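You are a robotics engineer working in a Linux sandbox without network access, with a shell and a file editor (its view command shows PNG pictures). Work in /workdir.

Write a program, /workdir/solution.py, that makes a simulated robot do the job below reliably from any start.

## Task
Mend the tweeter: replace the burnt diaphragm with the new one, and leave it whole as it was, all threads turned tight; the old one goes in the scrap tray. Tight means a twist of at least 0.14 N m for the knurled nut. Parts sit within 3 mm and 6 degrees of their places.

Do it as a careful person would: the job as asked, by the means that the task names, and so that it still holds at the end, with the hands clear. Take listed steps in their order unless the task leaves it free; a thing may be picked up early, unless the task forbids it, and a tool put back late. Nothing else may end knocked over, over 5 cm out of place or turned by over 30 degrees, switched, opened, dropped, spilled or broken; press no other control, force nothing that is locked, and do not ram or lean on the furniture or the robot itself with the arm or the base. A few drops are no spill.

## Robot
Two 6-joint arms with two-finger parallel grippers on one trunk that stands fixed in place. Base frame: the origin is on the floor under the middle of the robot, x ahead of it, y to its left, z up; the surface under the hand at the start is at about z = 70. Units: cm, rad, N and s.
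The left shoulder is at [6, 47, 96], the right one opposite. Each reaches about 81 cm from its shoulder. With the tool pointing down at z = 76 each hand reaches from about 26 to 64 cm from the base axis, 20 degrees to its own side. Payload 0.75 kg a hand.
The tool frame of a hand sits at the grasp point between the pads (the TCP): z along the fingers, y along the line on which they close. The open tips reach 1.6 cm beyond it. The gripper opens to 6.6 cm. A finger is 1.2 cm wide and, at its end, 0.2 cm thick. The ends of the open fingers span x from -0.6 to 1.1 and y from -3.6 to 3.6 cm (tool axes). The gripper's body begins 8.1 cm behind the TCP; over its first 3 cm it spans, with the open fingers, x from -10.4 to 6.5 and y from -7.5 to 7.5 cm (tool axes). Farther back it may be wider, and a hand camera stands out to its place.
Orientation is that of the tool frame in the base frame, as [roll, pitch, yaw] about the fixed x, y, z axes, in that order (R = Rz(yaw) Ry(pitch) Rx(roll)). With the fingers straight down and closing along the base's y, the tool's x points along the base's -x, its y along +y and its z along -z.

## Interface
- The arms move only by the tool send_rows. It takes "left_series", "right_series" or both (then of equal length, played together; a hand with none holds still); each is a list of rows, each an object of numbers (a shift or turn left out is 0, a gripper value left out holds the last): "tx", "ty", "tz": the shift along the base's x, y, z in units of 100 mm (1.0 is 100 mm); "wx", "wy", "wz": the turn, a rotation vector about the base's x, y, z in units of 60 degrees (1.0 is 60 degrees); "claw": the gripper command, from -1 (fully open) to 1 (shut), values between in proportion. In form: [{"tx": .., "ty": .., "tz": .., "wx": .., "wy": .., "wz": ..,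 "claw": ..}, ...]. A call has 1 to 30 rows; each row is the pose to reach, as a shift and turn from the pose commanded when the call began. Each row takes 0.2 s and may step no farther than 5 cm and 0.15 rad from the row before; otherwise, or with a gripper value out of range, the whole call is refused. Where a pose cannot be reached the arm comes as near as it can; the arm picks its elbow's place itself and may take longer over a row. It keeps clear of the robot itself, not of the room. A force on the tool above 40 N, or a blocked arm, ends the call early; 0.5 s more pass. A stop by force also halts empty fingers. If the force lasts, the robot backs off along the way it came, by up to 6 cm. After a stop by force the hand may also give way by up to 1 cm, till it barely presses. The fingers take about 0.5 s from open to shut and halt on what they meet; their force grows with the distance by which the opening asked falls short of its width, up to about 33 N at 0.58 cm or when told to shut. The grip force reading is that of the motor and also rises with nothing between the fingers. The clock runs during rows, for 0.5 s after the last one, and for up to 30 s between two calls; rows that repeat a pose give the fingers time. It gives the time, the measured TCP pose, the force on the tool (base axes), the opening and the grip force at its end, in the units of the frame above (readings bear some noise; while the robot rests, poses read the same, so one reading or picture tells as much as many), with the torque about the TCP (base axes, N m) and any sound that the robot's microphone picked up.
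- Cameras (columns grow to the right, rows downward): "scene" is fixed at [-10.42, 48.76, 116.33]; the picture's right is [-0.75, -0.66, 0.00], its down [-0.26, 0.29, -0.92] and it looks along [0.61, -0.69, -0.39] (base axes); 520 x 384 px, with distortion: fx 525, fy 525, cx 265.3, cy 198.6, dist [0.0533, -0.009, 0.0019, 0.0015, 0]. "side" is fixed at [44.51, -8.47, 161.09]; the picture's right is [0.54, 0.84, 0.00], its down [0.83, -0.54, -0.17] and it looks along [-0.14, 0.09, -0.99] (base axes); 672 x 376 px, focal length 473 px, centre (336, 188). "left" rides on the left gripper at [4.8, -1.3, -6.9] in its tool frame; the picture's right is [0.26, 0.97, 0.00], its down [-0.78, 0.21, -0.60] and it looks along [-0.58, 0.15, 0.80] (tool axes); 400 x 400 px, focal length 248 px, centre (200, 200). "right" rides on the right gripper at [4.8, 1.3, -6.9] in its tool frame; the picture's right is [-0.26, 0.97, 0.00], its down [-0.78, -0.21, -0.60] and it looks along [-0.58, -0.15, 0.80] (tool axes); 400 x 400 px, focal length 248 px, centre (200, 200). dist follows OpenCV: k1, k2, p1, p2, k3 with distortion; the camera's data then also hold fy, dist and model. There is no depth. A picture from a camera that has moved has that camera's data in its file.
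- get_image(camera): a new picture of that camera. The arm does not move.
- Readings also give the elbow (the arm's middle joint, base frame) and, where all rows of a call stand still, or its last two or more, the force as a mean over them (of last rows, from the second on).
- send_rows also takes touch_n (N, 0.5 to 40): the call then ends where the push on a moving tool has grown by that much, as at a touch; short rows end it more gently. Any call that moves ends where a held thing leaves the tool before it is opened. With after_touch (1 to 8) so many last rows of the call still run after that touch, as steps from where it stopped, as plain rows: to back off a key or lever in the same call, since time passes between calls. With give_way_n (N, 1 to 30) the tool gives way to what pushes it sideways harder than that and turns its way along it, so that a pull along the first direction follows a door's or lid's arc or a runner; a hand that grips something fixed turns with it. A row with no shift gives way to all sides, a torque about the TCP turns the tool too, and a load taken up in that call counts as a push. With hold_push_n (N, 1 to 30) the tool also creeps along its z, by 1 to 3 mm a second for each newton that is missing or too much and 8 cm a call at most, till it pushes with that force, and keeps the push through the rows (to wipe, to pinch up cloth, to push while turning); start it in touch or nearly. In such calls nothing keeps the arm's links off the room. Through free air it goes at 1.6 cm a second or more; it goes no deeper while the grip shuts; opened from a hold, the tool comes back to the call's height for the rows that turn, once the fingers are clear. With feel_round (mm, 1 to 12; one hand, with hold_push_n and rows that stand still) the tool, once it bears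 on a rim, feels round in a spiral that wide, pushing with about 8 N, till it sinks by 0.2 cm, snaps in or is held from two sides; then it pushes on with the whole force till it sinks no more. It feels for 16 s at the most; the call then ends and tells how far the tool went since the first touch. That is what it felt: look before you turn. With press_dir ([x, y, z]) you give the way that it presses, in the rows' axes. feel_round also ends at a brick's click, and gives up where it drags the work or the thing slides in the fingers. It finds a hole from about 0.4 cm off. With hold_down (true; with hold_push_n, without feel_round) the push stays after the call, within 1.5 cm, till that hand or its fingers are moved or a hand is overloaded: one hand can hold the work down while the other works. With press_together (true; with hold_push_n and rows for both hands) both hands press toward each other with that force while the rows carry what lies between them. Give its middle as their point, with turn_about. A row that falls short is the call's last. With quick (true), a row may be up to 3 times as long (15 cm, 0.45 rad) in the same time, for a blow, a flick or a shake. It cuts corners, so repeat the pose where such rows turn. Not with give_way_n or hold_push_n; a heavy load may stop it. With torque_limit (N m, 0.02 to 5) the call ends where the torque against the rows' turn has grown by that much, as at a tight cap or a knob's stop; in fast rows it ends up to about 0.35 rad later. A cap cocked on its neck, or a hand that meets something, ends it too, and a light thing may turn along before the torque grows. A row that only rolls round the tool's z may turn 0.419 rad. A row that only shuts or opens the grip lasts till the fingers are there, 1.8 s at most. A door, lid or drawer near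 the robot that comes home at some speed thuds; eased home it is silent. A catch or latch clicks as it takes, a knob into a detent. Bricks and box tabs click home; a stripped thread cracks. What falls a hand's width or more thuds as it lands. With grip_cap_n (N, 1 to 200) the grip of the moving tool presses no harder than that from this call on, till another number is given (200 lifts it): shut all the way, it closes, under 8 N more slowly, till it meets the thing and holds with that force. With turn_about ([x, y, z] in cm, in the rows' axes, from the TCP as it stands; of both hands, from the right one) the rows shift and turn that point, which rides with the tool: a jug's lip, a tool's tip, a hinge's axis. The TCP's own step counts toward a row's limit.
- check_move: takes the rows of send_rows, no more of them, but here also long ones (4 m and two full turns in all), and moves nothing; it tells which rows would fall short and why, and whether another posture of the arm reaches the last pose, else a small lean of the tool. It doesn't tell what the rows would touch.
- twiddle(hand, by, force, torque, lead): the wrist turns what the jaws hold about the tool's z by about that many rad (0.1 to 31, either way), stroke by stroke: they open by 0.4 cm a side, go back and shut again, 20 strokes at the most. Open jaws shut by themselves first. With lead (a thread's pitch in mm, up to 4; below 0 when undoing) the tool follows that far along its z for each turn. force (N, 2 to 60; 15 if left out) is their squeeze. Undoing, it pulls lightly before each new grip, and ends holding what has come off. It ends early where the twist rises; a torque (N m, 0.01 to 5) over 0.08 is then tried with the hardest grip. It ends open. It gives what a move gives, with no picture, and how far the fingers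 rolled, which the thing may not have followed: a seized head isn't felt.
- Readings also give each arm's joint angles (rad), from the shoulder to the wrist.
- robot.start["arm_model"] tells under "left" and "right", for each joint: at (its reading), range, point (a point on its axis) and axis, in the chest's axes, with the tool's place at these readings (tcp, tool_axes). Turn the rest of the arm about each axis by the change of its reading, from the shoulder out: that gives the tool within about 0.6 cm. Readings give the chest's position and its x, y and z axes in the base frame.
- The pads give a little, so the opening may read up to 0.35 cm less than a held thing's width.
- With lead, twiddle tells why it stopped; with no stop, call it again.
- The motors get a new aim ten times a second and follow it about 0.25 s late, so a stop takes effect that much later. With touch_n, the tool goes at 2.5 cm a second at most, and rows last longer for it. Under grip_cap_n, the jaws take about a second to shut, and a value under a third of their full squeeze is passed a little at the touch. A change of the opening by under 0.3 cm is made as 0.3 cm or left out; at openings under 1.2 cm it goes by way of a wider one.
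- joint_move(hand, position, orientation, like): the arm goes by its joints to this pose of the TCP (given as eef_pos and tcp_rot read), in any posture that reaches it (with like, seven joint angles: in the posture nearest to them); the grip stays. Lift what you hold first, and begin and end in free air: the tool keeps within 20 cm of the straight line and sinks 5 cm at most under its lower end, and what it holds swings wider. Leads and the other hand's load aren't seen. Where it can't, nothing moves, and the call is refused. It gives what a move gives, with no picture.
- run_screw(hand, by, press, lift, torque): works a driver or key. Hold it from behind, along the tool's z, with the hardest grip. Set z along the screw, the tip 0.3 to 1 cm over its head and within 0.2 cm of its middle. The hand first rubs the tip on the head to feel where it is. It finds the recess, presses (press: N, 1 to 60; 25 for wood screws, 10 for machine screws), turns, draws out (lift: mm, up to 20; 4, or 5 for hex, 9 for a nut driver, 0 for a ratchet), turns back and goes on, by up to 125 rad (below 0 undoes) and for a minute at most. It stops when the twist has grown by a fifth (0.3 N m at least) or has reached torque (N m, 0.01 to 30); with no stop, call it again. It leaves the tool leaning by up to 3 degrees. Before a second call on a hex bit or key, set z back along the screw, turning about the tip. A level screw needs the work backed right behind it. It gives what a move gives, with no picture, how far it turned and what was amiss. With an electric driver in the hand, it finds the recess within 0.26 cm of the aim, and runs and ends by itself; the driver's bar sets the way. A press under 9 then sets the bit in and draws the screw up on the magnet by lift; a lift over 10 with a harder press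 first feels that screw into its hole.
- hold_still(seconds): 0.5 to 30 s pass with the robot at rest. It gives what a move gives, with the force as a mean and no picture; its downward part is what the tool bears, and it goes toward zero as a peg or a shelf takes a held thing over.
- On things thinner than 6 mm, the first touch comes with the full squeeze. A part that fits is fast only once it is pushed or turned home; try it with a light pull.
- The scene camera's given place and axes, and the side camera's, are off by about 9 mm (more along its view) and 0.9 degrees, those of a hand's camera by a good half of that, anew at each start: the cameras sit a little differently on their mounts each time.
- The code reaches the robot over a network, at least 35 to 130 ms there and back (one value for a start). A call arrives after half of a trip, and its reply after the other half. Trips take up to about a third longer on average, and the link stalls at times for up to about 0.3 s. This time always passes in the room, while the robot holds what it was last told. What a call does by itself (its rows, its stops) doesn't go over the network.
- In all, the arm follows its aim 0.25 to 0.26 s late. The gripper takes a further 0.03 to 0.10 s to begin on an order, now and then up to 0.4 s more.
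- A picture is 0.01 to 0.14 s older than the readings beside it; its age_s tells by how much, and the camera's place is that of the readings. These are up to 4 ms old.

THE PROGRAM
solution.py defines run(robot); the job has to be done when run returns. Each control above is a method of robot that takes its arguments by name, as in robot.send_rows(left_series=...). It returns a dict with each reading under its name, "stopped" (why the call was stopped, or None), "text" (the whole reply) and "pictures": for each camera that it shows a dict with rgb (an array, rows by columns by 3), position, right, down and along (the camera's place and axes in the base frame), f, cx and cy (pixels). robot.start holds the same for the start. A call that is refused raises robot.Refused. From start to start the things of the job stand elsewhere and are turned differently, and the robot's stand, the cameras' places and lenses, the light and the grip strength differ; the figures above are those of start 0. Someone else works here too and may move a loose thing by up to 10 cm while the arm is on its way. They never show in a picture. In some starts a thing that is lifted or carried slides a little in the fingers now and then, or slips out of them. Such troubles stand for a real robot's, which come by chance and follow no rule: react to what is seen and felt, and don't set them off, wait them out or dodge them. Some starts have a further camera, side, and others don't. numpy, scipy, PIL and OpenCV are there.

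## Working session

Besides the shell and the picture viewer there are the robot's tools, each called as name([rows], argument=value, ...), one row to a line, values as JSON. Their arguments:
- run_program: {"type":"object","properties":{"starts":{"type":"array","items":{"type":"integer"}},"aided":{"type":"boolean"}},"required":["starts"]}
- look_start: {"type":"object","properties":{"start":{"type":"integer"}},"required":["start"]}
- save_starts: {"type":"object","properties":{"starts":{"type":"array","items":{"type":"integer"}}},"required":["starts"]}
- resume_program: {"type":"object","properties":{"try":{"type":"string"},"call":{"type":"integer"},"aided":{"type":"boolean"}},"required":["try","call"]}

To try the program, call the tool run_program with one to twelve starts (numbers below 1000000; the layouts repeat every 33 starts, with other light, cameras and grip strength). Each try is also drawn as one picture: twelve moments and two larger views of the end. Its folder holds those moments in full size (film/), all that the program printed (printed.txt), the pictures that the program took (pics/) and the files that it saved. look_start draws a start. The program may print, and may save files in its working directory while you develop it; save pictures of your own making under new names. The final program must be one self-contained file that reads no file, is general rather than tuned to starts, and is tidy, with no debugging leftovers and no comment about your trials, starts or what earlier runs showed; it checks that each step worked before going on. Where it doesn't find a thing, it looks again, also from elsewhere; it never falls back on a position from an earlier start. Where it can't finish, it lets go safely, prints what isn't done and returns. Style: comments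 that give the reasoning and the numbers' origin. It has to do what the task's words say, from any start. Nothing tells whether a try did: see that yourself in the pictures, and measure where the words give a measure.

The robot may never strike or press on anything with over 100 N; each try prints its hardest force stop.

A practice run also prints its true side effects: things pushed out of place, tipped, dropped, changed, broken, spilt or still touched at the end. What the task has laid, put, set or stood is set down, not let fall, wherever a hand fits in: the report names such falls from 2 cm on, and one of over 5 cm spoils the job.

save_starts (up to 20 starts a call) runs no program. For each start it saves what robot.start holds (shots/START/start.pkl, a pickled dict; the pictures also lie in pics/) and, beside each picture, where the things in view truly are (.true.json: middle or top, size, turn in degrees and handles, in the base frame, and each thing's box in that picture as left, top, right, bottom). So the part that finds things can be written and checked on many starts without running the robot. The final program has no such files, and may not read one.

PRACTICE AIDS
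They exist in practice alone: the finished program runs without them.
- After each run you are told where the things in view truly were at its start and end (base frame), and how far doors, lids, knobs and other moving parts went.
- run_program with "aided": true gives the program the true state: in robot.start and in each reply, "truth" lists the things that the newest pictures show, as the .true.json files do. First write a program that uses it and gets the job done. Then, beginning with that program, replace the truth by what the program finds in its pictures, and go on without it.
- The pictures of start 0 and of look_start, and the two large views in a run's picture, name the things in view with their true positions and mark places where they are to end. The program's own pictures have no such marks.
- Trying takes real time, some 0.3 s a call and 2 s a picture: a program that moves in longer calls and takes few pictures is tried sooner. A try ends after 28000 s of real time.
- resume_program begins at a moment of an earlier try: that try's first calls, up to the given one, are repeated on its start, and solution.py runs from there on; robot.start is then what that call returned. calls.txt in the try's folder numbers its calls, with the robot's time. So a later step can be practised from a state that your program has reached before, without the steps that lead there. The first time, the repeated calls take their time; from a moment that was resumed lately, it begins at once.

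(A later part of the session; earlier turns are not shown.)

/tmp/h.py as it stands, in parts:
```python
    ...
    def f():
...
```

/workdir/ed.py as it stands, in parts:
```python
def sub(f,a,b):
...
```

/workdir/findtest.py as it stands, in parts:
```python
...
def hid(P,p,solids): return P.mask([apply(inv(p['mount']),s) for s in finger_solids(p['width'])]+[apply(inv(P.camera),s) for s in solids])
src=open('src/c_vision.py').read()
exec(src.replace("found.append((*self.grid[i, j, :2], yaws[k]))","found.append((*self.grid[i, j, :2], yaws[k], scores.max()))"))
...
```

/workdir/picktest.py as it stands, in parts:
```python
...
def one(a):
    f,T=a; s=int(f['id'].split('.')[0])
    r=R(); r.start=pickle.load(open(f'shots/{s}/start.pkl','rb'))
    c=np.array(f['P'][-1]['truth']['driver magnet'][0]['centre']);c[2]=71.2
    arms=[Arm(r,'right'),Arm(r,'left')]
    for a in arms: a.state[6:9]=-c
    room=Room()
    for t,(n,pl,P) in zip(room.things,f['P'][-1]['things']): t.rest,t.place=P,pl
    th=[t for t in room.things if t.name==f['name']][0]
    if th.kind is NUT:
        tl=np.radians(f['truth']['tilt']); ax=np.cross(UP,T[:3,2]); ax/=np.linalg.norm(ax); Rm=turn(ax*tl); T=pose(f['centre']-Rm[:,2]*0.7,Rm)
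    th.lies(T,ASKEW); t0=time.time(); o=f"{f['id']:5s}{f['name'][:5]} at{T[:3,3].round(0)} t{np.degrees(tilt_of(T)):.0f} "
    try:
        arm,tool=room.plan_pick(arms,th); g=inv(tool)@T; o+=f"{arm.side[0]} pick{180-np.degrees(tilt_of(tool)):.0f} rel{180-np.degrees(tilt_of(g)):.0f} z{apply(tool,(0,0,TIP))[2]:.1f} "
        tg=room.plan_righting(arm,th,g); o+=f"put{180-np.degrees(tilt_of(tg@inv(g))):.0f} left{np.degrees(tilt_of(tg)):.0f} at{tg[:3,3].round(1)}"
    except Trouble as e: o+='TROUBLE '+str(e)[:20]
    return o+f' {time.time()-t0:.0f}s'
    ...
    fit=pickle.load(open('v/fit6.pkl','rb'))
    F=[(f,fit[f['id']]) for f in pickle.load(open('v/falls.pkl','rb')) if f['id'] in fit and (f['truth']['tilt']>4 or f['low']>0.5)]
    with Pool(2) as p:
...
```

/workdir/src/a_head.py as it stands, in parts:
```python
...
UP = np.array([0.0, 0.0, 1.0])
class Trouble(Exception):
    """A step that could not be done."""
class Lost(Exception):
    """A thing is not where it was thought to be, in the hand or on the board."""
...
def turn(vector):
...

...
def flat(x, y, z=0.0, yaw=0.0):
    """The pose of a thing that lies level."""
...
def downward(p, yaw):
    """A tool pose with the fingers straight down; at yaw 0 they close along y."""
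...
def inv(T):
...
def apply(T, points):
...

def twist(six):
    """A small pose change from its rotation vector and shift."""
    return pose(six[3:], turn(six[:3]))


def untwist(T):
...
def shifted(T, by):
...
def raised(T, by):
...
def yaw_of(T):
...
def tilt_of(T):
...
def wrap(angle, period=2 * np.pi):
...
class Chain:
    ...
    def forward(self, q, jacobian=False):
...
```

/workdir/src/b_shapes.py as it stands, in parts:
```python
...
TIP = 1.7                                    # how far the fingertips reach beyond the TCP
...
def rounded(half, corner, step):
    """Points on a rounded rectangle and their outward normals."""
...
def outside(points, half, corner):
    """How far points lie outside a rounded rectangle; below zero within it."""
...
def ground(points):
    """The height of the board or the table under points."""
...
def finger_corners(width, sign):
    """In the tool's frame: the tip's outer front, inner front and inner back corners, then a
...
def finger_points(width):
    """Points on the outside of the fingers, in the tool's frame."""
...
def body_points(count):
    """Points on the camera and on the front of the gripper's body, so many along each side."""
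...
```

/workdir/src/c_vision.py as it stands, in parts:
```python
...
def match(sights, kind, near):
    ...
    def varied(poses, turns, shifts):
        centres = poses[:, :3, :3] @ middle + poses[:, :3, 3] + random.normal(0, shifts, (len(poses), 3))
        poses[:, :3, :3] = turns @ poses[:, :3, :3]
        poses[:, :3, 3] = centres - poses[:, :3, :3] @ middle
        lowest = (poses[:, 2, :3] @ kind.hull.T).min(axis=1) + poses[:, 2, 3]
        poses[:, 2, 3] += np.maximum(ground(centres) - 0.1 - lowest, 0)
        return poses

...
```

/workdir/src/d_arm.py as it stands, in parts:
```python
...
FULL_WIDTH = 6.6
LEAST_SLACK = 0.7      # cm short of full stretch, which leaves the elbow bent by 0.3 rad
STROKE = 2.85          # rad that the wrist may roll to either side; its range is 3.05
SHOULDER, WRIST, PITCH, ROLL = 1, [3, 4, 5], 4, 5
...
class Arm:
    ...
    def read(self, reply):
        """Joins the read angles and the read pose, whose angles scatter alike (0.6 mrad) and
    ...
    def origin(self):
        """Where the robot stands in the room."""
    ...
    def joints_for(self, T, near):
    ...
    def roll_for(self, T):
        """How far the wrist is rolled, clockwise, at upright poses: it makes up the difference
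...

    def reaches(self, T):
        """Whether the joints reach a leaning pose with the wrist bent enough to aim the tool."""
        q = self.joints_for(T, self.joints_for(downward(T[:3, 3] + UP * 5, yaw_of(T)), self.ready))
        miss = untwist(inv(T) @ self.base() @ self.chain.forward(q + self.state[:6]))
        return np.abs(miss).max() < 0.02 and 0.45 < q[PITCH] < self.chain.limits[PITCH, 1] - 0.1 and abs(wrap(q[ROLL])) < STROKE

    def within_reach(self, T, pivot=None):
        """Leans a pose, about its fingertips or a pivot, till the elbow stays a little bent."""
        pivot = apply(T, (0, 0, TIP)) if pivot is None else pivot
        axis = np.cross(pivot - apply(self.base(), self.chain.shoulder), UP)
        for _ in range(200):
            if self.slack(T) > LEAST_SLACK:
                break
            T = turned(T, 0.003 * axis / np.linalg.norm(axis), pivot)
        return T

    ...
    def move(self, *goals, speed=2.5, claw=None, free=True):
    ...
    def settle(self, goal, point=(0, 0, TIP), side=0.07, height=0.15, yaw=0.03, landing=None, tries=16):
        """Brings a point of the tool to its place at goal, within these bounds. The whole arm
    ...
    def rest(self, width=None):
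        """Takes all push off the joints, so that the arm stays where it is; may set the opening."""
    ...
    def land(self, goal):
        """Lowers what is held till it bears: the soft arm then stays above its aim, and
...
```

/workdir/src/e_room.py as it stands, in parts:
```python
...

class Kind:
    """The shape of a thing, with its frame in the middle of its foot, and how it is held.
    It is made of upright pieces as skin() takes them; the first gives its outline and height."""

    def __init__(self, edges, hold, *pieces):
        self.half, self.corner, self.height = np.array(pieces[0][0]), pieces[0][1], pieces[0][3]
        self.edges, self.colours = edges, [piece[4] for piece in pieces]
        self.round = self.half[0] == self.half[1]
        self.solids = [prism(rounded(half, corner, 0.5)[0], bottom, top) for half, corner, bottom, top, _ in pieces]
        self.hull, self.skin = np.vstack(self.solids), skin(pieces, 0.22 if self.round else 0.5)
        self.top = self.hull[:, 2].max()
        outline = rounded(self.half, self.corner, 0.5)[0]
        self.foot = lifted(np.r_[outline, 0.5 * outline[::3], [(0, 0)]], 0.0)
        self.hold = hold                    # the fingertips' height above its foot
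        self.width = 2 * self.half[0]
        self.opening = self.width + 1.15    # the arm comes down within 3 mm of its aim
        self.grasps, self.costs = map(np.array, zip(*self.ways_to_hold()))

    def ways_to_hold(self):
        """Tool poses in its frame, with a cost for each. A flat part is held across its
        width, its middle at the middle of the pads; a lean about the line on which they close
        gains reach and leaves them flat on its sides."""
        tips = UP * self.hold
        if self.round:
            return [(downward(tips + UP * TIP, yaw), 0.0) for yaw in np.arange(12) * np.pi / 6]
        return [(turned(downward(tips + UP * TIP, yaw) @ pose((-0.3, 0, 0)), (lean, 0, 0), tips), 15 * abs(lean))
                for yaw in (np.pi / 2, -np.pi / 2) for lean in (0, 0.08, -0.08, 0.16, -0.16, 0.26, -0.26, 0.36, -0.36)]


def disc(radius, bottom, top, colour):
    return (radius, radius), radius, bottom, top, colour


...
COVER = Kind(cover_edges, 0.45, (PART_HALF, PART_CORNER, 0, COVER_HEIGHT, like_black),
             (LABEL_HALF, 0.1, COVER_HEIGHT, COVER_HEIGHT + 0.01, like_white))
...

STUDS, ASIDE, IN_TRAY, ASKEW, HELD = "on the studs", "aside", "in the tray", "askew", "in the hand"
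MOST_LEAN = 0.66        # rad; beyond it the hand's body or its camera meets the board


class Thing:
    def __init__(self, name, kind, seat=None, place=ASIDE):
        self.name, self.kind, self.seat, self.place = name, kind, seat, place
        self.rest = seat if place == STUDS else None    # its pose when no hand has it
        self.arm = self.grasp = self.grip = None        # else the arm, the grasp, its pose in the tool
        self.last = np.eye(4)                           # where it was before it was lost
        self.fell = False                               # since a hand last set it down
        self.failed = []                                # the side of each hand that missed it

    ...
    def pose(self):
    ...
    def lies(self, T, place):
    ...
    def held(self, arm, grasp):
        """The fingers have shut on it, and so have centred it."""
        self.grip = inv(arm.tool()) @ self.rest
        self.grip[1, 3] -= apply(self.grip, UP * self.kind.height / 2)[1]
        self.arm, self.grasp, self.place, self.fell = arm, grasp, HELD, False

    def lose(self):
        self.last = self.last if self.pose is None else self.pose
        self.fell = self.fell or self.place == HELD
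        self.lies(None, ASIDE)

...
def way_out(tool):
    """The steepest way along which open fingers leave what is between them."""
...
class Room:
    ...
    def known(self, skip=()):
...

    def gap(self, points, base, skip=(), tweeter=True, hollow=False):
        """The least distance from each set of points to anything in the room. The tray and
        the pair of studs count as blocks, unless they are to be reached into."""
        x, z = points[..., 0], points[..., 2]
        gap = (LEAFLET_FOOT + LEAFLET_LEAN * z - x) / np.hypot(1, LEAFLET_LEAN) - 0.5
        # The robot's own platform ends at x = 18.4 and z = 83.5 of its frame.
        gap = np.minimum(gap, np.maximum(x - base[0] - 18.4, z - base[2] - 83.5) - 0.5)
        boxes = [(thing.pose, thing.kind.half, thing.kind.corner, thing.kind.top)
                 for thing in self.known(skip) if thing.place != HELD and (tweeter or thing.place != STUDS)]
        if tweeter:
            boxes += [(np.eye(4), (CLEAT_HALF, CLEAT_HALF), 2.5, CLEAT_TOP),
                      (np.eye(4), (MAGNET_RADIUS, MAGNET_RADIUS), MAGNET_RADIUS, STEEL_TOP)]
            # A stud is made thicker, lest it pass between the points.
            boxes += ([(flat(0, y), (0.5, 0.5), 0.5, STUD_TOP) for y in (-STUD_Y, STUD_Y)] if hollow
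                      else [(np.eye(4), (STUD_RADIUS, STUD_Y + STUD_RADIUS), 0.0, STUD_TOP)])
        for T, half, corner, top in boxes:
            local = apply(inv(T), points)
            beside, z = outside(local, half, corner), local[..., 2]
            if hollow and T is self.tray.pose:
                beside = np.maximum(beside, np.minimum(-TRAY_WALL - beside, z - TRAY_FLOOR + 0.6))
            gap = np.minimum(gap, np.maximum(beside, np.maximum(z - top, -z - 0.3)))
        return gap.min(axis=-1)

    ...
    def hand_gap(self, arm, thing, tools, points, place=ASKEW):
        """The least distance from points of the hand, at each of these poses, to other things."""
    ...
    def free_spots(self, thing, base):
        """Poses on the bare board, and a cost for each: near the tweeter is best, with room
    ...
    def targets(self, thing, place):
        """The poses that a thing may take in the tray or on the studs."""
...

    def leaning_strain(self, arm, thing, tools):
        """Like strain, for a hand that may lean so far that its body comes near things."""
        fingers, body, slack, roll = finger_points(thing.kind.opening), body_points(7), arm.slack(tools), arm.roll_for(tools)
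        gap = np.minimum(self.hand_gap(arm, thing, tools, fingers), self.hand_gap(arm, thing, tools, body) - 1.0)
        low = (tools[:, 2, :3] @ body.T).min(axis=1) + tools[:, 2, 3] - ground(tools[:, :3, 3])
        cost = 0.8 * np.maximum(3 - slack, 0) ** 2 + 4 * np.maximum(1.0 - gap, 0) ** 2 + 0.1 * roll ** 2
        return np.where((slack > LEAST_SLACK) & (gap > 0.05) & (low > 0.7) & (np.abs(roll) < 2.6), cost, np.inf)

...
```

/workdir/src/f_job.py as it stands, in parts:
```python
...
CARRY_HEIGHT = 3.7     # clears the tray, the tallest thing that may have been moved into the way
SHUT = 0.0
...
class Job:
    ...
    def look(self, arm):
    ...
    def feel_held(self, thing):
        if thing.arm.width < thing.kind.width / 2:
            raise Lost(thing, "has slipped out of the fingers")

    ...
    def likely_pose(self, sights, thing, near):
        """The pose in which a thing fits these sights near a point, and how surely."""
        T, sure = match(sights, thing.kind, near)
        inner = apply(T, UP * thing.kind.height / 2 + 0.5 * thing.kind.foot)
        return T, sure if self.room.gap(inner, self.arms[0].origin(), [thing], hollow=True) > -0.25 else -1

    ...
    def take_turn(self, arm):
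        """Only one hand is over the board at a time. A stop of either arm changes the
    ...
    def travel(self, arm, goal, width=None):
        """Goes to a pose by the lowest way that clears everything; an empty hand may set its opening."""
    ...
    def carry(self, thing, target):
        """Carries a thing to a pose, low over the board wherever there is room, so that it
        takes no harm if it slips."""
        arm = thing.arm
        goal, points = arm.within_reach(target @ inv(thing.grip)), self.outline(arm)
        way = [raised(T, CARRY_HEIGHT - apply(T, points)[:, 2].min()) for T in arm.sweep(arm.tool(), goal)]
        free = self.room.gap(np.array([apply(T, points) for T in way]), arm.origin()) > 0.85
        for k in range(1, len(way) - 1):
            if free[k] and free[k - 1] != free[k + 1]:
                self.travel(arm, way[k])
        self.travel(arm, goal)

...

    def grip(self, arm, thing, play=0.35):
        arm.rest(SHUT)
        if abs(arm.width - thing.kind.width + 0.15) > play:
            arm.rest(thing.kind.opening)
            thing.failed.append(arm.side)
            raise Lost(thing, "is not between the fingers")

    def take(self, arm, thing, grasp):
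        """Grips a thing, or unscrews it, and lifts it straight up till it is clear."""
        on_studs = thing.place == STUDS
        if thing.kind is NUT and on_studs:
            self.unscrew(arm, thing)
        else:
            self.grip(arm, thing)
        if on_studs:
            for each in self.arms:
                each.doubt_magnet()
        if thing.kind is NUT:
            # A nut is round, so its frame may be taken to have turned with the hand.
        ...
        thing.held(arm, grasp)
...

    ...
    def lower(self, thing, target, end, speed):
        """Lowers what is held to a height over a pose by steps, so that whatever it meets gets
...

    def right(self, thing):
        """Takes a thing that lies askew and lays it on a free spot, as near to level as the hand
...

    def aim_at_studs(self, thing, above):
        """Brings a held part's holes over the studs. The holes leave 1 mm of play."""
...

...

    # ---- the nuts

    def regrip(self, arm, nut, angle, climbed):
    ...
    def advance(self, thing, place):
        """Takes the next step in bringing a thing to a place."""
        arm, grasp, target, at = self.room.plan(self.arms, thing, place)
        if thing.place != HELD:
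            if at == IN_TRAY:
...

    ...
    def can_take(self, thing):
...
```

View /workdir/v/a.png

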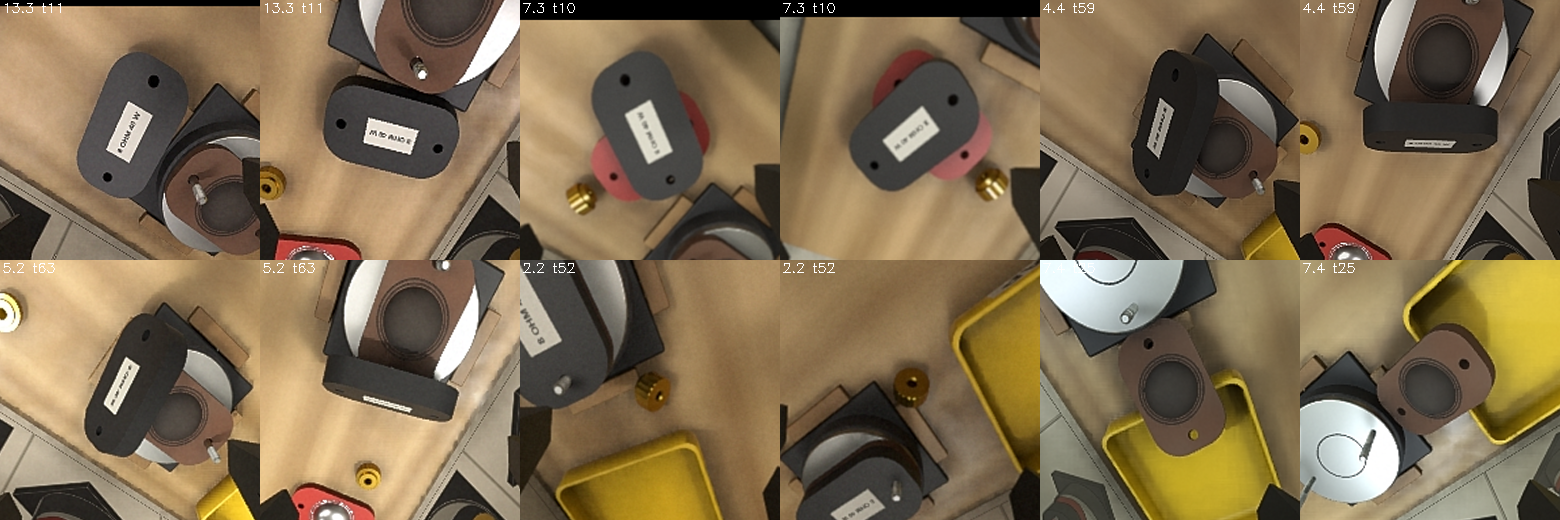

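```bash
cd /workdir; cat > /tmp/e4.py <<'E'
from ed import sub
sub('e_room.py',"        self.edges, self.colours = edges, [piece[4] for piece in pieces]\n","        self.edges, self.pieces, self.colours = edges, pieces, [piece[4] for piece in pieces]\n")
sub('e_room.py','''

def disc(radius''','''
    def ways_to_pick(self):
        """Tool poses in its frame for when it lies askew, each with the width held and a cost.
        A flat part that stands on edge is taken by its faces, beside the dome."""
        middle, pads = (self.pieces[0][2] + self.height) / 2, pose((-0.35, 0, 0))
        for spin in np.arange(0, 2 * np.pi, np.pi / 12 if self.round else np.pi):
            for lean in np.arange(-3.1, 3.1, 0.06) if self.round else np.arange(-1.56, 1.6, 0.06):
                for along in (0,) if self.round else (0, 1.2, -1.2, 2.2, -2.2):
                    held = flat(0, 0, middle, spin) @ pose((0, along, 0), turn((lean, 0, 0))) @ downward((0, 0, 0), np.pi / 2)
                    for depth in (0.55, 0.3, 0.1):
                        yield shifted(held, (depth - TIP) * held[:3, 2]) @ pads, self.width, 0.5 * abs(along) - 4 * depth
        for point in () if self.round else rounded((1.2, 2.8), 0.6, 0.6)[0]:
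            for heading in np.arange(0, 2 * np.pi, np.pi / 12):
                for way in (1, -1):
                    held = flat(*point, middle, heading) @ pose(R=turn((way * np.pi / 2, 0, 0))) @ pose(UP * -TIP)
                    if abs(point[1]) > 2.1 and outside(held[:3, 3], self.half, self.corner) > 0:
                        yield held @ pads, self.height, 0.0


def disc(radius''')
sub('e_room.py','''        boxes = [(thing.pose, thing.kind.half, thing.kind.corner, thing.kind.top)
                 for thing in self.known(skip) if thing.place != HELD and (tweeter or thing.place != STUDS)]
''','''        boxes = [(thing.pose, half, corner, top if close else thing.kind.top)
                 for thing in self.known(skip) if thing.place != HELD and (tweeter or thing.place != STUDS)
                 for half, corner, _, top, _ in thing.kind.pieces[:None if close else 1]]
''')
s=open('src/e_room.py').read()
s=s.replace("tweeter=True, hollow=False","tweeter=True, close=False").replace("if hollow","if close")
s=s.replace('''The tray and
        the pair of studs count as blocks, unless they are to be reached into."""''','''Each thing, and
        the pair of studs, counts as a plain block unless it is to be measured close."""''')
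a=s.index("    def leaning_strain("); 
s=s[:a]+'''    def leaning_strain(self, arm, thing, tools, width):
        """Like strain, for a hand that may lean so far that its body comes near things."""
        fingers, body = finger_points(width + PLAY), body_points(7)
        slack, roll = arm.slack(tools), arm.roll_for(tools)
        gap = np.minimum(self.hand_gap(arm, thing, tools, fingers), self.hand_gap(arm, thing, tools, body) - 1.0)
        cost = 0.8 * np.maximum(3 - slack, 0) ** 2 + 4 * np.maximum(1.0 - gap, 0) ** 2 + 0.1 * roll ** 2
        clear = (gap > 0.05) & (lowest(tools, body) > ground(tools[:, :3, 3]) + 0.7)
        return np.where(clear & (slack > LEAST_SLACK) & (np.abs(roll) < 2.6), cost, np.inf)

    def plan_pick(self, arms, thing):
        """The arm, the tool's pose and the width held for a thing that lies askew: as nearly
        square to it as the hand can lean. None if no hand can take it."""
        grasps, widths, costs = map(np.array, zip(*thing.kind.ways_to_pick()))
        tools = thing.pose @ grasps
        leans, tilts = np.arccos(-grasps[:, 2, 2]), np.arccos(-tools[:, 2, 2])
        # What is left when the hand has leaned the other way counts most. A grasp that has
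        # failed would fail again, so each failure shuffles the choice more.
        costs += (40 * np.maximum(leans - MOST_LEAN + 0.15, 0) + 6 * np.minimum(leans, MOST_LEAN) ** 2 + 4 * tilts ** 2
                  + len(thing.failed) * np.random.default_rng(len(thing.failed)).random(len(costs)))
        plans = []
        for width in set(widths):
            tips = np.vstack([finger_corners(width + PLAY, sign)[:3] for sign in (1, -1)])
            fit = (widths == width) & (tilts < MOST_LEAN + 0.03) & (lowest(tools, tips) > ground(thing.pose[:3, 3]) - 0.05)
            ways = [np.array([shifted(tool, rise * way_out(tool)) for tool in tools[fit]]).reshape(-1, 4, 4)
                    for rise in (0, 1.5, 3.0, 4.5)]
            for arm in arms:
                total = costs[fit] + np.max([self.leaning_strain(arm, thing, way, width) for way in ways], axis=0)
                k = arm.cheapest(ways[0], total)
                if k is not None:
                    plans.append((total[k], arm, ways[0][k], width))
        return min(plans, key=lambda plan: plan[0])[1:] if plans else None

    def plan_righting(self, arm, thing, grip, width):
        """A pose on a free spot, as near to level as may be, for a thing held in this way."""
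        kind = thing.kind
        spots, costs = self.free_spots(thing, arm.origin())
        if kind.round:
            spots = (spots[::2, None] @ np.array([flat(0, 0, 0, k * np.pi / 6) for k in range(12)])).reshape(-1, 4, 4)
            costs = np.repeat(costs[::2], 12)
        if thing is self.burnt:
            spots, costs = np.array(list(spots) + self.targets(thing, IN_TRAY)), np.r_[costs, [8.0] * 4]
        spots, costs = spots[np.argsort(costs)[:2500]], np.sort(costs)[:2500]
        axis, needed = np.cross(UP, grip[:3, 2]), np.arccos(-grip[2, 2])
        points = np.vstack([apply(grip, kind.hull)] + [finger_corners(width, sign)[:3] for sign in (1, -1)])
        for most in (MOST_LEAN, 0.58, 0.5, 0.3):
            tool = downward((0, 0, 0), np.pi / 2) @ pose(R=turn(min(needed, most) * axis / (np.linalg.norm(axis) + 1e-9)))
            tool = shifted(tool, -np.r_[apply(tool @ grip, UP * kind.height / 2)[:2], lowest(tool, points)])
            total = costs + self.leaning_strain(arm, thing, spots @ tool, width)
            if kind.round and needed > most + 0.4:
                # It will need another turn, for which the hand leans to the other side.
                total += np.minimum(self.leaning_strain(arm, thing, spots @ flat(0, 0, 0, np.pi) @ tool, width), 15)
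            k = arm.cheapest(spots @ tool, total)
            if k is not None:
                return spots[k] @ tool @ grip
        raise Trouble(f"there is no room to lay the {thing.name} level")

    def plan_drag(self, arms, thing):
        """The arm, the pose of its shut fingers on a thing's face (beside a dome) and the shift
        that gives the thing most room."""
        kind, T, base = thing.kind, thing.pose, arms[0].origin()
        foot = apply(T, kind.foot)
        shifts = np.array([turn(UP * heading) @ (length, 0, 0) for heading in np.arange(16) * np.pi / 8 for length in (1.5, 2.5, 4)])
        gaps = np.array([self.gap(foot + share * shifts[:, None], base, [thing]) for share in (0.0, 0.3, 0.6, 1.0)])
        fit = (gaps.min(axis=0) > min(gaps[0, 0], 0.3) - 0.15) & (ground(T[:3, 3] + 1.3 * shifts) >= ground(T[:3, 3]))
        shift = shifts[np.where(fit, np.minimum(gaps[-1], 2.2) - 0.1 * np.linalg.norm(shifts, axis=1), -np.inf).argmax()]
        if kind.round:
            points = [apply(T, UP * kind.height / 2) + UP * (apply(T, kind.hull)[:, 2].max() - apply(T, UP * kind.height / 2)[2])]
        else:
            points = apply(T, [(0, 0, kind.height)] if kind is COVER else [(0, y, kind.height) for y in (-2.45, 2.45)])
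        tools = np.array([downward(point + UP * TIP, yaw_of(T) + yaw) @ pose((-0.35, 0, 0)) for point in points for yaw in (0, np.pi)])
        for arm in arms if fit.any() and (kind.round or tilt_of(T) < 0.5) else ():
            ways = [np.array([arm.within_reach(shifted(tool, share * shift)) for tool in tools]) for share in (0, 1)]
            k = arm.cheapest(ways[0], sum(self.leaning_strain(arm, thing, way, -PLAY) for way in ways))
            if k is not None and tilt_of(ways[0][k]) > np.pi - 0.4:
                return arm, ways[0][k], shift
        raise Trouble(f"no hand can take the {thing.name} as it lies")
'''
s=s.replace("self.opening = self.width + 1.15    # the arm comes down within 3 mm of its aim","self.opening = self.width + PLAY")
s=s.replace("class Kind:","PLAY = 1.15             # how much wider the fingers open; they come down within 3 mm of their aim\nMOST_LEAN = 0.66        # rad; beyond it the hand's body or its camera meets the board\n\n\nclass Kind:")
s=s.replace('"in the hand"\nMOST_LEAN = 0.66        # rad; beyond it the hand\'s body or its camera meets the board\n','"in the hand"\n')
s=s.replace("        self.arm = self.grasp = self.grip = None        # else the arm, the grasp, its pose in the tool\n","        self.arm = self.grasp = self.grip = None        # else the arm, the grasp, its pose in the tool\n        self.width = None                               # and the width held\n")
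s=s.replace("        self.arm, self.grasp, self.place, self.fell = arm, grasp, HELD, False","        self.arm, self.grasp, self.width, self.place, self.fell = arm, grasp, arm.width, HELD, False")
open('src/e_room.py','w').write(s)
sub('a_head.py','''def twist(six):''','''def lowest(T, points):
    """The height of the lowest of some points of a thing, at a pose or at each of many."""
    return (T[..., 2, :3] @ points.T).min(axis=-1) + T[..., 2, 3]


def twist(six):''')
sub('c_vision.py','''        lowest = (poses[:, 2, :3] @ kind.hull.T).min(axis=1) + poses[:, 2, 3]
        poses[:, 2, 3] += np.maximum(ground(centres) - 0.1 - lowest, 0)''','''        poses[:, 2, 3] += np.maximum(ground(centres) - 0.1 - lowest(poses, kind.hull), 0)''')
s=open('src/d_arm.py').read()
a=s.index("    def reaches("); b=s.index("    def within_reach(")
s=s[:a]+'''    def cheapest(self, poses, costs):
        """The number of the cheapest of some leaning poses that the joints reach with the
        wrist bent enough to aim the tool, or None."""
        for k in np.argsort(costs)[:min(np.isfinite(costs).sum(), 60)]:
            T = poses[k]
            q = self.joints_for(T, self.joints_for(downward(T[:3, 3] + UP * 5, yaw_of(T)), self.ready))
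            miss = untwist(inv(T) @ self.base() @ self.chain.forward(q + self.state[:6]))
            if np.abs(miss).max() < 0.02 and 0.45 < q[PITCH] < self.chain.limits[PITCH, 1] - 0.1 and abs(wrap(q[ROLL])) < STROKE:
                return k
        return None

'''+s[b:]
open('src/d_arm.py','w').write(s)
s=open('src/f_job.py').read()
s=s.replace("hollow=True","close=True").replace("CARRY_HEIGHT - apply(T, points)[:, 2].min())","CARRY_HEIGHT - lowest(T, points))")
s=s.replace("if thing.arm.width < thing.kind.width / 2:","if thing.arm.width < thing.width / 2:")
a=s.index("    def right(self"); b=s.index("    def aim_at_studs(")
s=s[:a]+s[b:]
s=s.replace('''    # ---- the nuts
''','''    # ---- things that lie badly

    def drag(self, thing):
        """Draws a thing that leaves no room for the fingers into the open, by a light press on it."""
        arm, tool, shift = self.room.plan_drag(self.arms, thing)
        self.take_turn(arm)
        self.travel(arm, raised(tool, 2.5), FULL_WIDTH)
        self.look(arm)
        arm.rest(SHUT)
        arm.settle(raised(tool, 0.8), side=0.2, height=0.3, yaw=0.1, tries=6)
        arm.land(tool)
        arm.move(shifted(raised(arm.tool(), -0.4), shift), speed=0.3, free=False)
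        thing.lies(shifted(thing.pose, shift), ASKEW)
        raise Lost(thing, "has been drawn into the open")

    def right(self, thing):
        """Takes a thing that lies askew and lays it on a free spot, as near to level as the hand
        can lean. It is then looked at anew: a nut that lay upside down needs more turns."""
        plan = self.room.plan_pick(self.arms, thing)
        if plan is None:
            return self.drag(thing)
        arm, tool, width = plan
        target = self.room.plan_righting(arm, thing, inv(tool) @ thing.pose, width)
        rise = apply(thing.pose, thing.kind.hull)[:, 2].max() + 1.5 - apply(tool, (0, 0, TIP))[2]
        above = shifted(tool, rise / way_out(tool)[2] * way_out(tool))
        self.take_turn(arm)
        self.travel(arm, above, width + PLAY + 0.3)
        self.look(arm)
        for goal in (above, tool):
            arm.move(goal, speed=0.6)
            arm.settle(goal, side=0.2, height=0.15, yaw=0.06, tries=6)
        self.grip(arm, thing, width, 0.7)
        thing.held(arm, 0)
        arm.move(raised(arm.tool(), 1.2), speed=0.4, free=False)
        self.carry(thing, raised(target, CARRY_HEIGHT))
        arm.settle(raised(target, CARRY_HEIGHT) @ inv(thing.grip), side=0.4, height=0.5, yaw=0.1, tries=4)
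        if self.lower(thing, target, 0.5, 0.6):
            arm.land(target @ inv(thing.grip))
        arm.rest(width + PLAY + 0.3)
        thing.lies(thing.pose, ASKEW)
        arm.move(shifted(arm.tool(), 2.0 * way_out(arm.tool())), speed=0.4)
        raise Lost(thing, "lay askew and has been laid down anew")

    # ---- the nuts
''')
s=s.replace('''    def grip(self, arm, thing, play=0.35):
        arm.rest(SHUT)
        if abs(arm.width - thing.kind.width + 0.15) > play:
            arm.rest(thing.kind.opening)''','''    def grip(self, arm, thing, width, play=0.35):
        """Shuts the fingers on a thing; its width reads 1.5 mm short as the pads give."""
        arm.rest(SHUT)
        if abs(arm.width - width + 0.15) > play:
            arm.rest(width + PLAY)''')
s=s.replace("self.grip(arm, thing)\n","self.grip(arm, thing, thing.kind.width)\n")
s=s.replace('''        arm, grasp, target, at = self.room.plan(self.arms, thing, place)
        if thing.place != HELD:''','''        if thing.place == ASIDE and not self.can_take(thing):
            return self.right(thing)
        arm, grasp, target, at = self.room.plan(self.arms, thing, place)
        if thing.place != HELD:''')
open('src/f_job.py','w').write(s)
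sub('e_room.py',"self.fell = self.fell or self.place == HELD","self.fell = self.fell or self.place in (HELD, ASKEW)")
s=open('picktest.py').read()
s=s.replace("arm,tool=room.plan_pick(arms,th); g","pl=room.plan_pick(arms,th)\n        if pl is None:\n            arm,tool,sh=room.plan_drag(arms,th); return o+f'DRAG {arm.side[0]} {apply(tool,(0,0,TIP))} {sh}'\n        arm,tool,w=pl; o+=f'w{w} '; g").replace("plan_righting(arm,th,g)","plan_righting(arm,th,g,w)")
s=s.replace("if f['id'] in fit and (f['truth']['tilt']>4 or f['low']>0.5)]","if f['id'] in fit and (f['id'] in sys.argv)]")
open('picktest.py','w').write(s)
E
python3 /tmp/e4.py; export OMP_NUM_THREADS=1 OPENBLAS_NUM_THREADS=1; time python3 picktest.py 11.1 11.5 13.0 13.3 16.6 18.0 2.2 3.3 4.4 5.2 7.3 7.4 6.0 16.4
```

```text
11.1 right at[ -6. -13.   1.] t90 w2.2 r pick10 rel80 z0.5 put38 left42 at[ -3.2 -13.5   0.5] 2s
11.5 cover at[-0. -3.  5.] t62 w4.8 r pick37 rel28 z4.6 put28 left0 at[  1.1 -10.5   0. ] 3s
13.0 right at[ -5. -14.   1.] t180 w2.2 r pick37 rel143 z0.6 put38 left105 at[ -8.5 -19.8   1.4] 3s
13.3 cover at[ 1. -7.  1.] t9 DRAG r [ 0.49 -6.77  2.08] [-0. -4.  0.]
16.4 cover at[-10.  -3.   2.] t173 TROUBLE no hand can take the 0s
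16.6 new d at[-0. -5.  4.] t62 w4.8 l pick12 rel62 z5.1 put38 left24 at[-9.3 11.7  1.6] 3s
18.0 right at[ -4. -12.   1.] t180 w2.2 r pick16 rel164 z0.3 put38 left126 at[ -7.7 -21.1   1.7] 3s
2.2  left  at[-3.  6.  1.] t52 DRAG l [-3.14  6.12  2.39] [-4.  0.  0.]
3.3  burnt at[-0.  5.  4.] t64 w4.8 l pick39 rel28 z5.6 put28 left0 at[ -5.3 -17.5   0.3] 3s
4.4  cover at[ 1. -3.  4.] t59 w1.53 r pick34 rel90 z5.6 put38 left52 at[  0.3 -11.1   2.3] 2s
5.2  cover at[ 0. -3.  4.] t66 w1.53 l pick25 rel90 z5.8 put38 left52 at[-7.9 12.5  1.9] 2s
6.0  right at[-9.  7.  1.] t180 w2.2 l pick24 rel156 z0.1 put38 left118 at[-9.3 16.9  1.6] 3s
7.3  cover at[ -5. -10.   1.] t13 w4.8 r pick19 rel28 z1.7 put28 left0 at[ -6.9 -17.5   0. ] 3s
7.4  burnt at[-0.  8.  3.] t29 w4.8 r pick15 rel14 z3.7 put14 left0 at[ -6.1 -19.5   0.2] 3s
real	0m16.682s
user	0m28.112s
sys	0m1.527s
```

```bash
cd /workdir; ls; wc -l src/*; cat build.sh; cat x3.py; cat xd.py; cat x10.py
```

```text
an1.py
an2.py
an3.py
an4.py
an5.py
an6.py
ba.py
batch.py
build.sh
col.py
cs.py
ed.py
falls.py
findtest.py
ft.py
ft2.py
ft3.py
ft4.py
kin.py
lg.sh
lib.py
m6.py
m6v.py
m7.py
old
picktest.py
pics
plantest.py
runs
sheet.py
shots
show.py
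solution.py
src
start0
stats.py
t1.py
t2.py
tight.py
v
x1.py
x10.py
x2.py
x3.py
x4.py
x5.py
x6.py
x7.py
x8.py
x9.py
xd.py
   158 src/a_head.py
   209 src/b_shapes.py
   295 src/c_vision.py
   388 src/d_arm.py
   119 src/dev.py
   332 src/e_room.py
   732 src/f_job.py
  2233 total
#!/bin/sh
# ./build.sh final | ./build.sh harness.py [LAST [RUN CHECKPOINT]]
cd /workdir
cat src/[a-g]_*.py > solution.py
if [ "$1" != final ]; then
cat src/dev.py $1 >> solution.py
python3 - "$@" <<'P'
import sys,glob,pickle,base64
a=sys.argv[1:]; r=''
if len(a)>2:
    c=pickle.load(open(glob.glob(f'runs/{a[2]}*/dev.pkl')[0],'rb'))['checkpoints'][int(a[3])]; r=base64.b64encode(pickle.dumps(c)).decode(); print('resume at call',c['n'])
open('solution.py','a').write(f'LAST={a[1] if len(a)>1 else 8}\nRESUME={r!r}\n')
P
fi
python3 -c "exec(open('solution.py').read())"
@patch(Job,'twist_nut')
def _(old,s,arm,nut):
    out=[]; tf=arm.twist_felt
    def f():
        v=tf(); t=true_pose(nut,nut.seat); out.append(f"{v:.2f}"+('' if t is None else f"/{np.degrees(yaw_of(t[0])):.0f}")); return v
    arm.twist_felt=f
    try: r=old(s,arm,nut)
    finally: del arm.twist_felt
    print(' TWIST',nut.name,arm.side,' '.join(out),f'-> {r:.2f}'); DEV.setdefault('tw',[]).append(f"{nut.name[0]}{r:.2f}"); return r
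@patch(Job,'steps')
def _(old,s):
    out=[]
    for k,(name,f) in enumerate(old(s)):
        def g(k=k,f=f): checkpoint(s,k); f()
        out.append((name,g))
    return out[DEV.get('first',0):LAST]
_run=run; _Job=Job
def run(robot):
    global Job
    robot=Proxy(robot)
    try:
        if RESUME: job,DEV['first']=restore(robot)
        else: job=_Job(robot)
        DEV['job']=job; Job=lambda robot: job
        _run(robot); print('end',DEV['time'],*DEV.get('tw',[]))
    except Exception: print(traceback.format_exc()[-700:])
    finally: Job=_Job; DEV.pop('job',0); pickle.dump(DEV,open('dev.pkl','wb'))


# ---- drop harness: opens the grip in mid carry
RNG=np.random.default_rng()
DROP=dict(on=False,n={},log=[])
@patch(Job,'travel')
def _(old,s,arm,goal,width=None):
    held=s.held_by(arm)
    DROP['on']=bool(held) and np.linalg.norm((goal-arm.tool())[:2,3])>4 and want_drop(held[0]) and held[0]
    try: return old(s,arm,goal,width)
    finally: DROP['on']=False
@patch(Arm,'follow')
def _(old,s,path,claw=None,free=True):
    th=DROP['on']
    if not th or len(path)<6: return old(s,path,claw,free)
    DROP['on']=False; DROP['n'][th.name]=DROP['n'].get(th.name,0)+1
    P=np.array([(s.base()@s.chain.forward(q+s.state[:6]))[:3,3] for q in path]); d=np.linalg.norm(P[:,:2]-P[0,:2],axis=1)
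    ks=[k for k in range(len(path)) if 0.2<d[k]<d[-1]-0.2] or [len(path)//2]
    k=min(int(RNG.choice(ks))+int(RNG.integers(0,3)),len(path)-2); w=claw_for(th.kind.width+0.6)
    send=s.robot.send_rows
    def hijack(**kw):
        rows=kw[s.side+'_series']; k2=min(k,len(rows)-1)
        for r in rows[k2:]: r['claw']=w
        return send(**kw)
    class R2:
        def __getattr__(r,n): return hijack if n=='send_rows' else getattr(rb,n)
    rb=s.robot; s.robot=R2()
    try: old(s,path[:min(k+2,29)],claw,False)
    finally: s.robot=rb
    s.rest(SHUT)
    print(f' {hd()} DROP {th.name} at',th.pose[:3,3])
    return False
def want_drop(thing): return DROP['n'].get(thing.name,0)<(3 if thing.kind is NUT else 2)
def collect(job,thing):
    arm=thing.arm; at=thing.pose; job.back_off(); thing.lose(); first=len(DEV['pics'])
    pic0=job.view(job.nearest_arm(at[:3,3]),(*at[:2,3],0),20,0.0)
    name={'cover':'black back cover'}.get(thing.name,'knurled nut' if 'nut' in thing.name else thing.name)
    def truth():
        m=DEV['truth']['driver magnet'][0]; M=flat(*m['centre'][:2],71.2,np.radians(m['yaw']+90))
        c=[(apply(inv(M),t['centre']),t) for t in DEV['truth'][name]]
        if thing.kind is NUT:
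            other=[n for n in job.room.nuts if n is not thing][0].pose
            c=[x for x in c if np.linalg.norm(x[0][:2]-other[:2,3])>1] or c
        return min(c,key=lambda x:np.linalg.norm(x[0][:2]-at[:2,3]))
    fresh=name in DEV['fresh']
    if not fresh:
        for a in job.arms: job.overview(a)
    p,t=truth()
    if np.hypot(*p[:2])<30 and p[2]>-3:
        a=job.nearest_arm(p)
        for yaw in (0,0.9,-0.9): job.view(a,p+RNG.normal(0,.7,3),14,yaw)
    p,t=truth()
    print(f"FELL {thing.name} from {at[:3,3]} to {p} tilt {t['tilt']} yaw {t['yaw']} z {np.array(t['foot_top_z'])-71.2} pics {first}-{len(DEV['pics'])-1}")
    DEV.setdefault('falls',[]).append(dict(name=thing.name,at=at,centre=p,truth=t,pics=list(range(first,len(DEV['pics'])))))
    low=t['foot_top_z'][0]-71.2
    if t['tilt']<3 and low<0.5: thing.lies(*job.room.lying_at(thing,*p[:2],np.radians(t['yaw']+90))); return True
    thing.lies(flat(*p[:2],low,np.radians(t['yaw']+90)),ASIDE); return False
def data_steps(job):
    room=job.room
    def move(thing,place):
        for _ in range(8):
            try:
                if room.is_at(thing,place): return True
                job.advance(thing,place)
            except Lost as news:
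                if 'slipped' not in str(news): print('lost',news); job.recover(news); job.find(news.thing); continue
                if not collect(job,thing): return False
    def clear(): return all(t.place==STUDS or np.hypot(*t.pose[:2,3])>6.5 or t.pose[2,3]<1 for t in room.things)
    def nut(n):
        if move(n,ASIDE):
            while want_drop(n):
                arm,g,tg,at=room.plan(job.arms,n,STUDS)
                try:
                    if not job.approach(arm,n,NUT.grasps[g]): return
                    job.take(arm,n,g)
                    job.travel(arm,flat(-5,np.sign(n.seat[1,3])*8+RNG.normal(0,1),7.7)@inv(n.grip)); job.bring(n,ASIDE)
                except Lost as news:
                    if 'slipped' not in str(news) or not collect(job,n): return
    def rest():
        for th,pl in ((room.cover,ASIDE),(room.burnt,IN_TRAY),(room.new,STUDS)):
            if not clear(): print('blocked'); return
            move(th,pl)
    return [('survey',job.survey),('n0',lambda:nut(room.nuts[0])),('n1',lambda:nut(room.nuts[1])),('rest',rest)]
_Job.steps=data_steps
```

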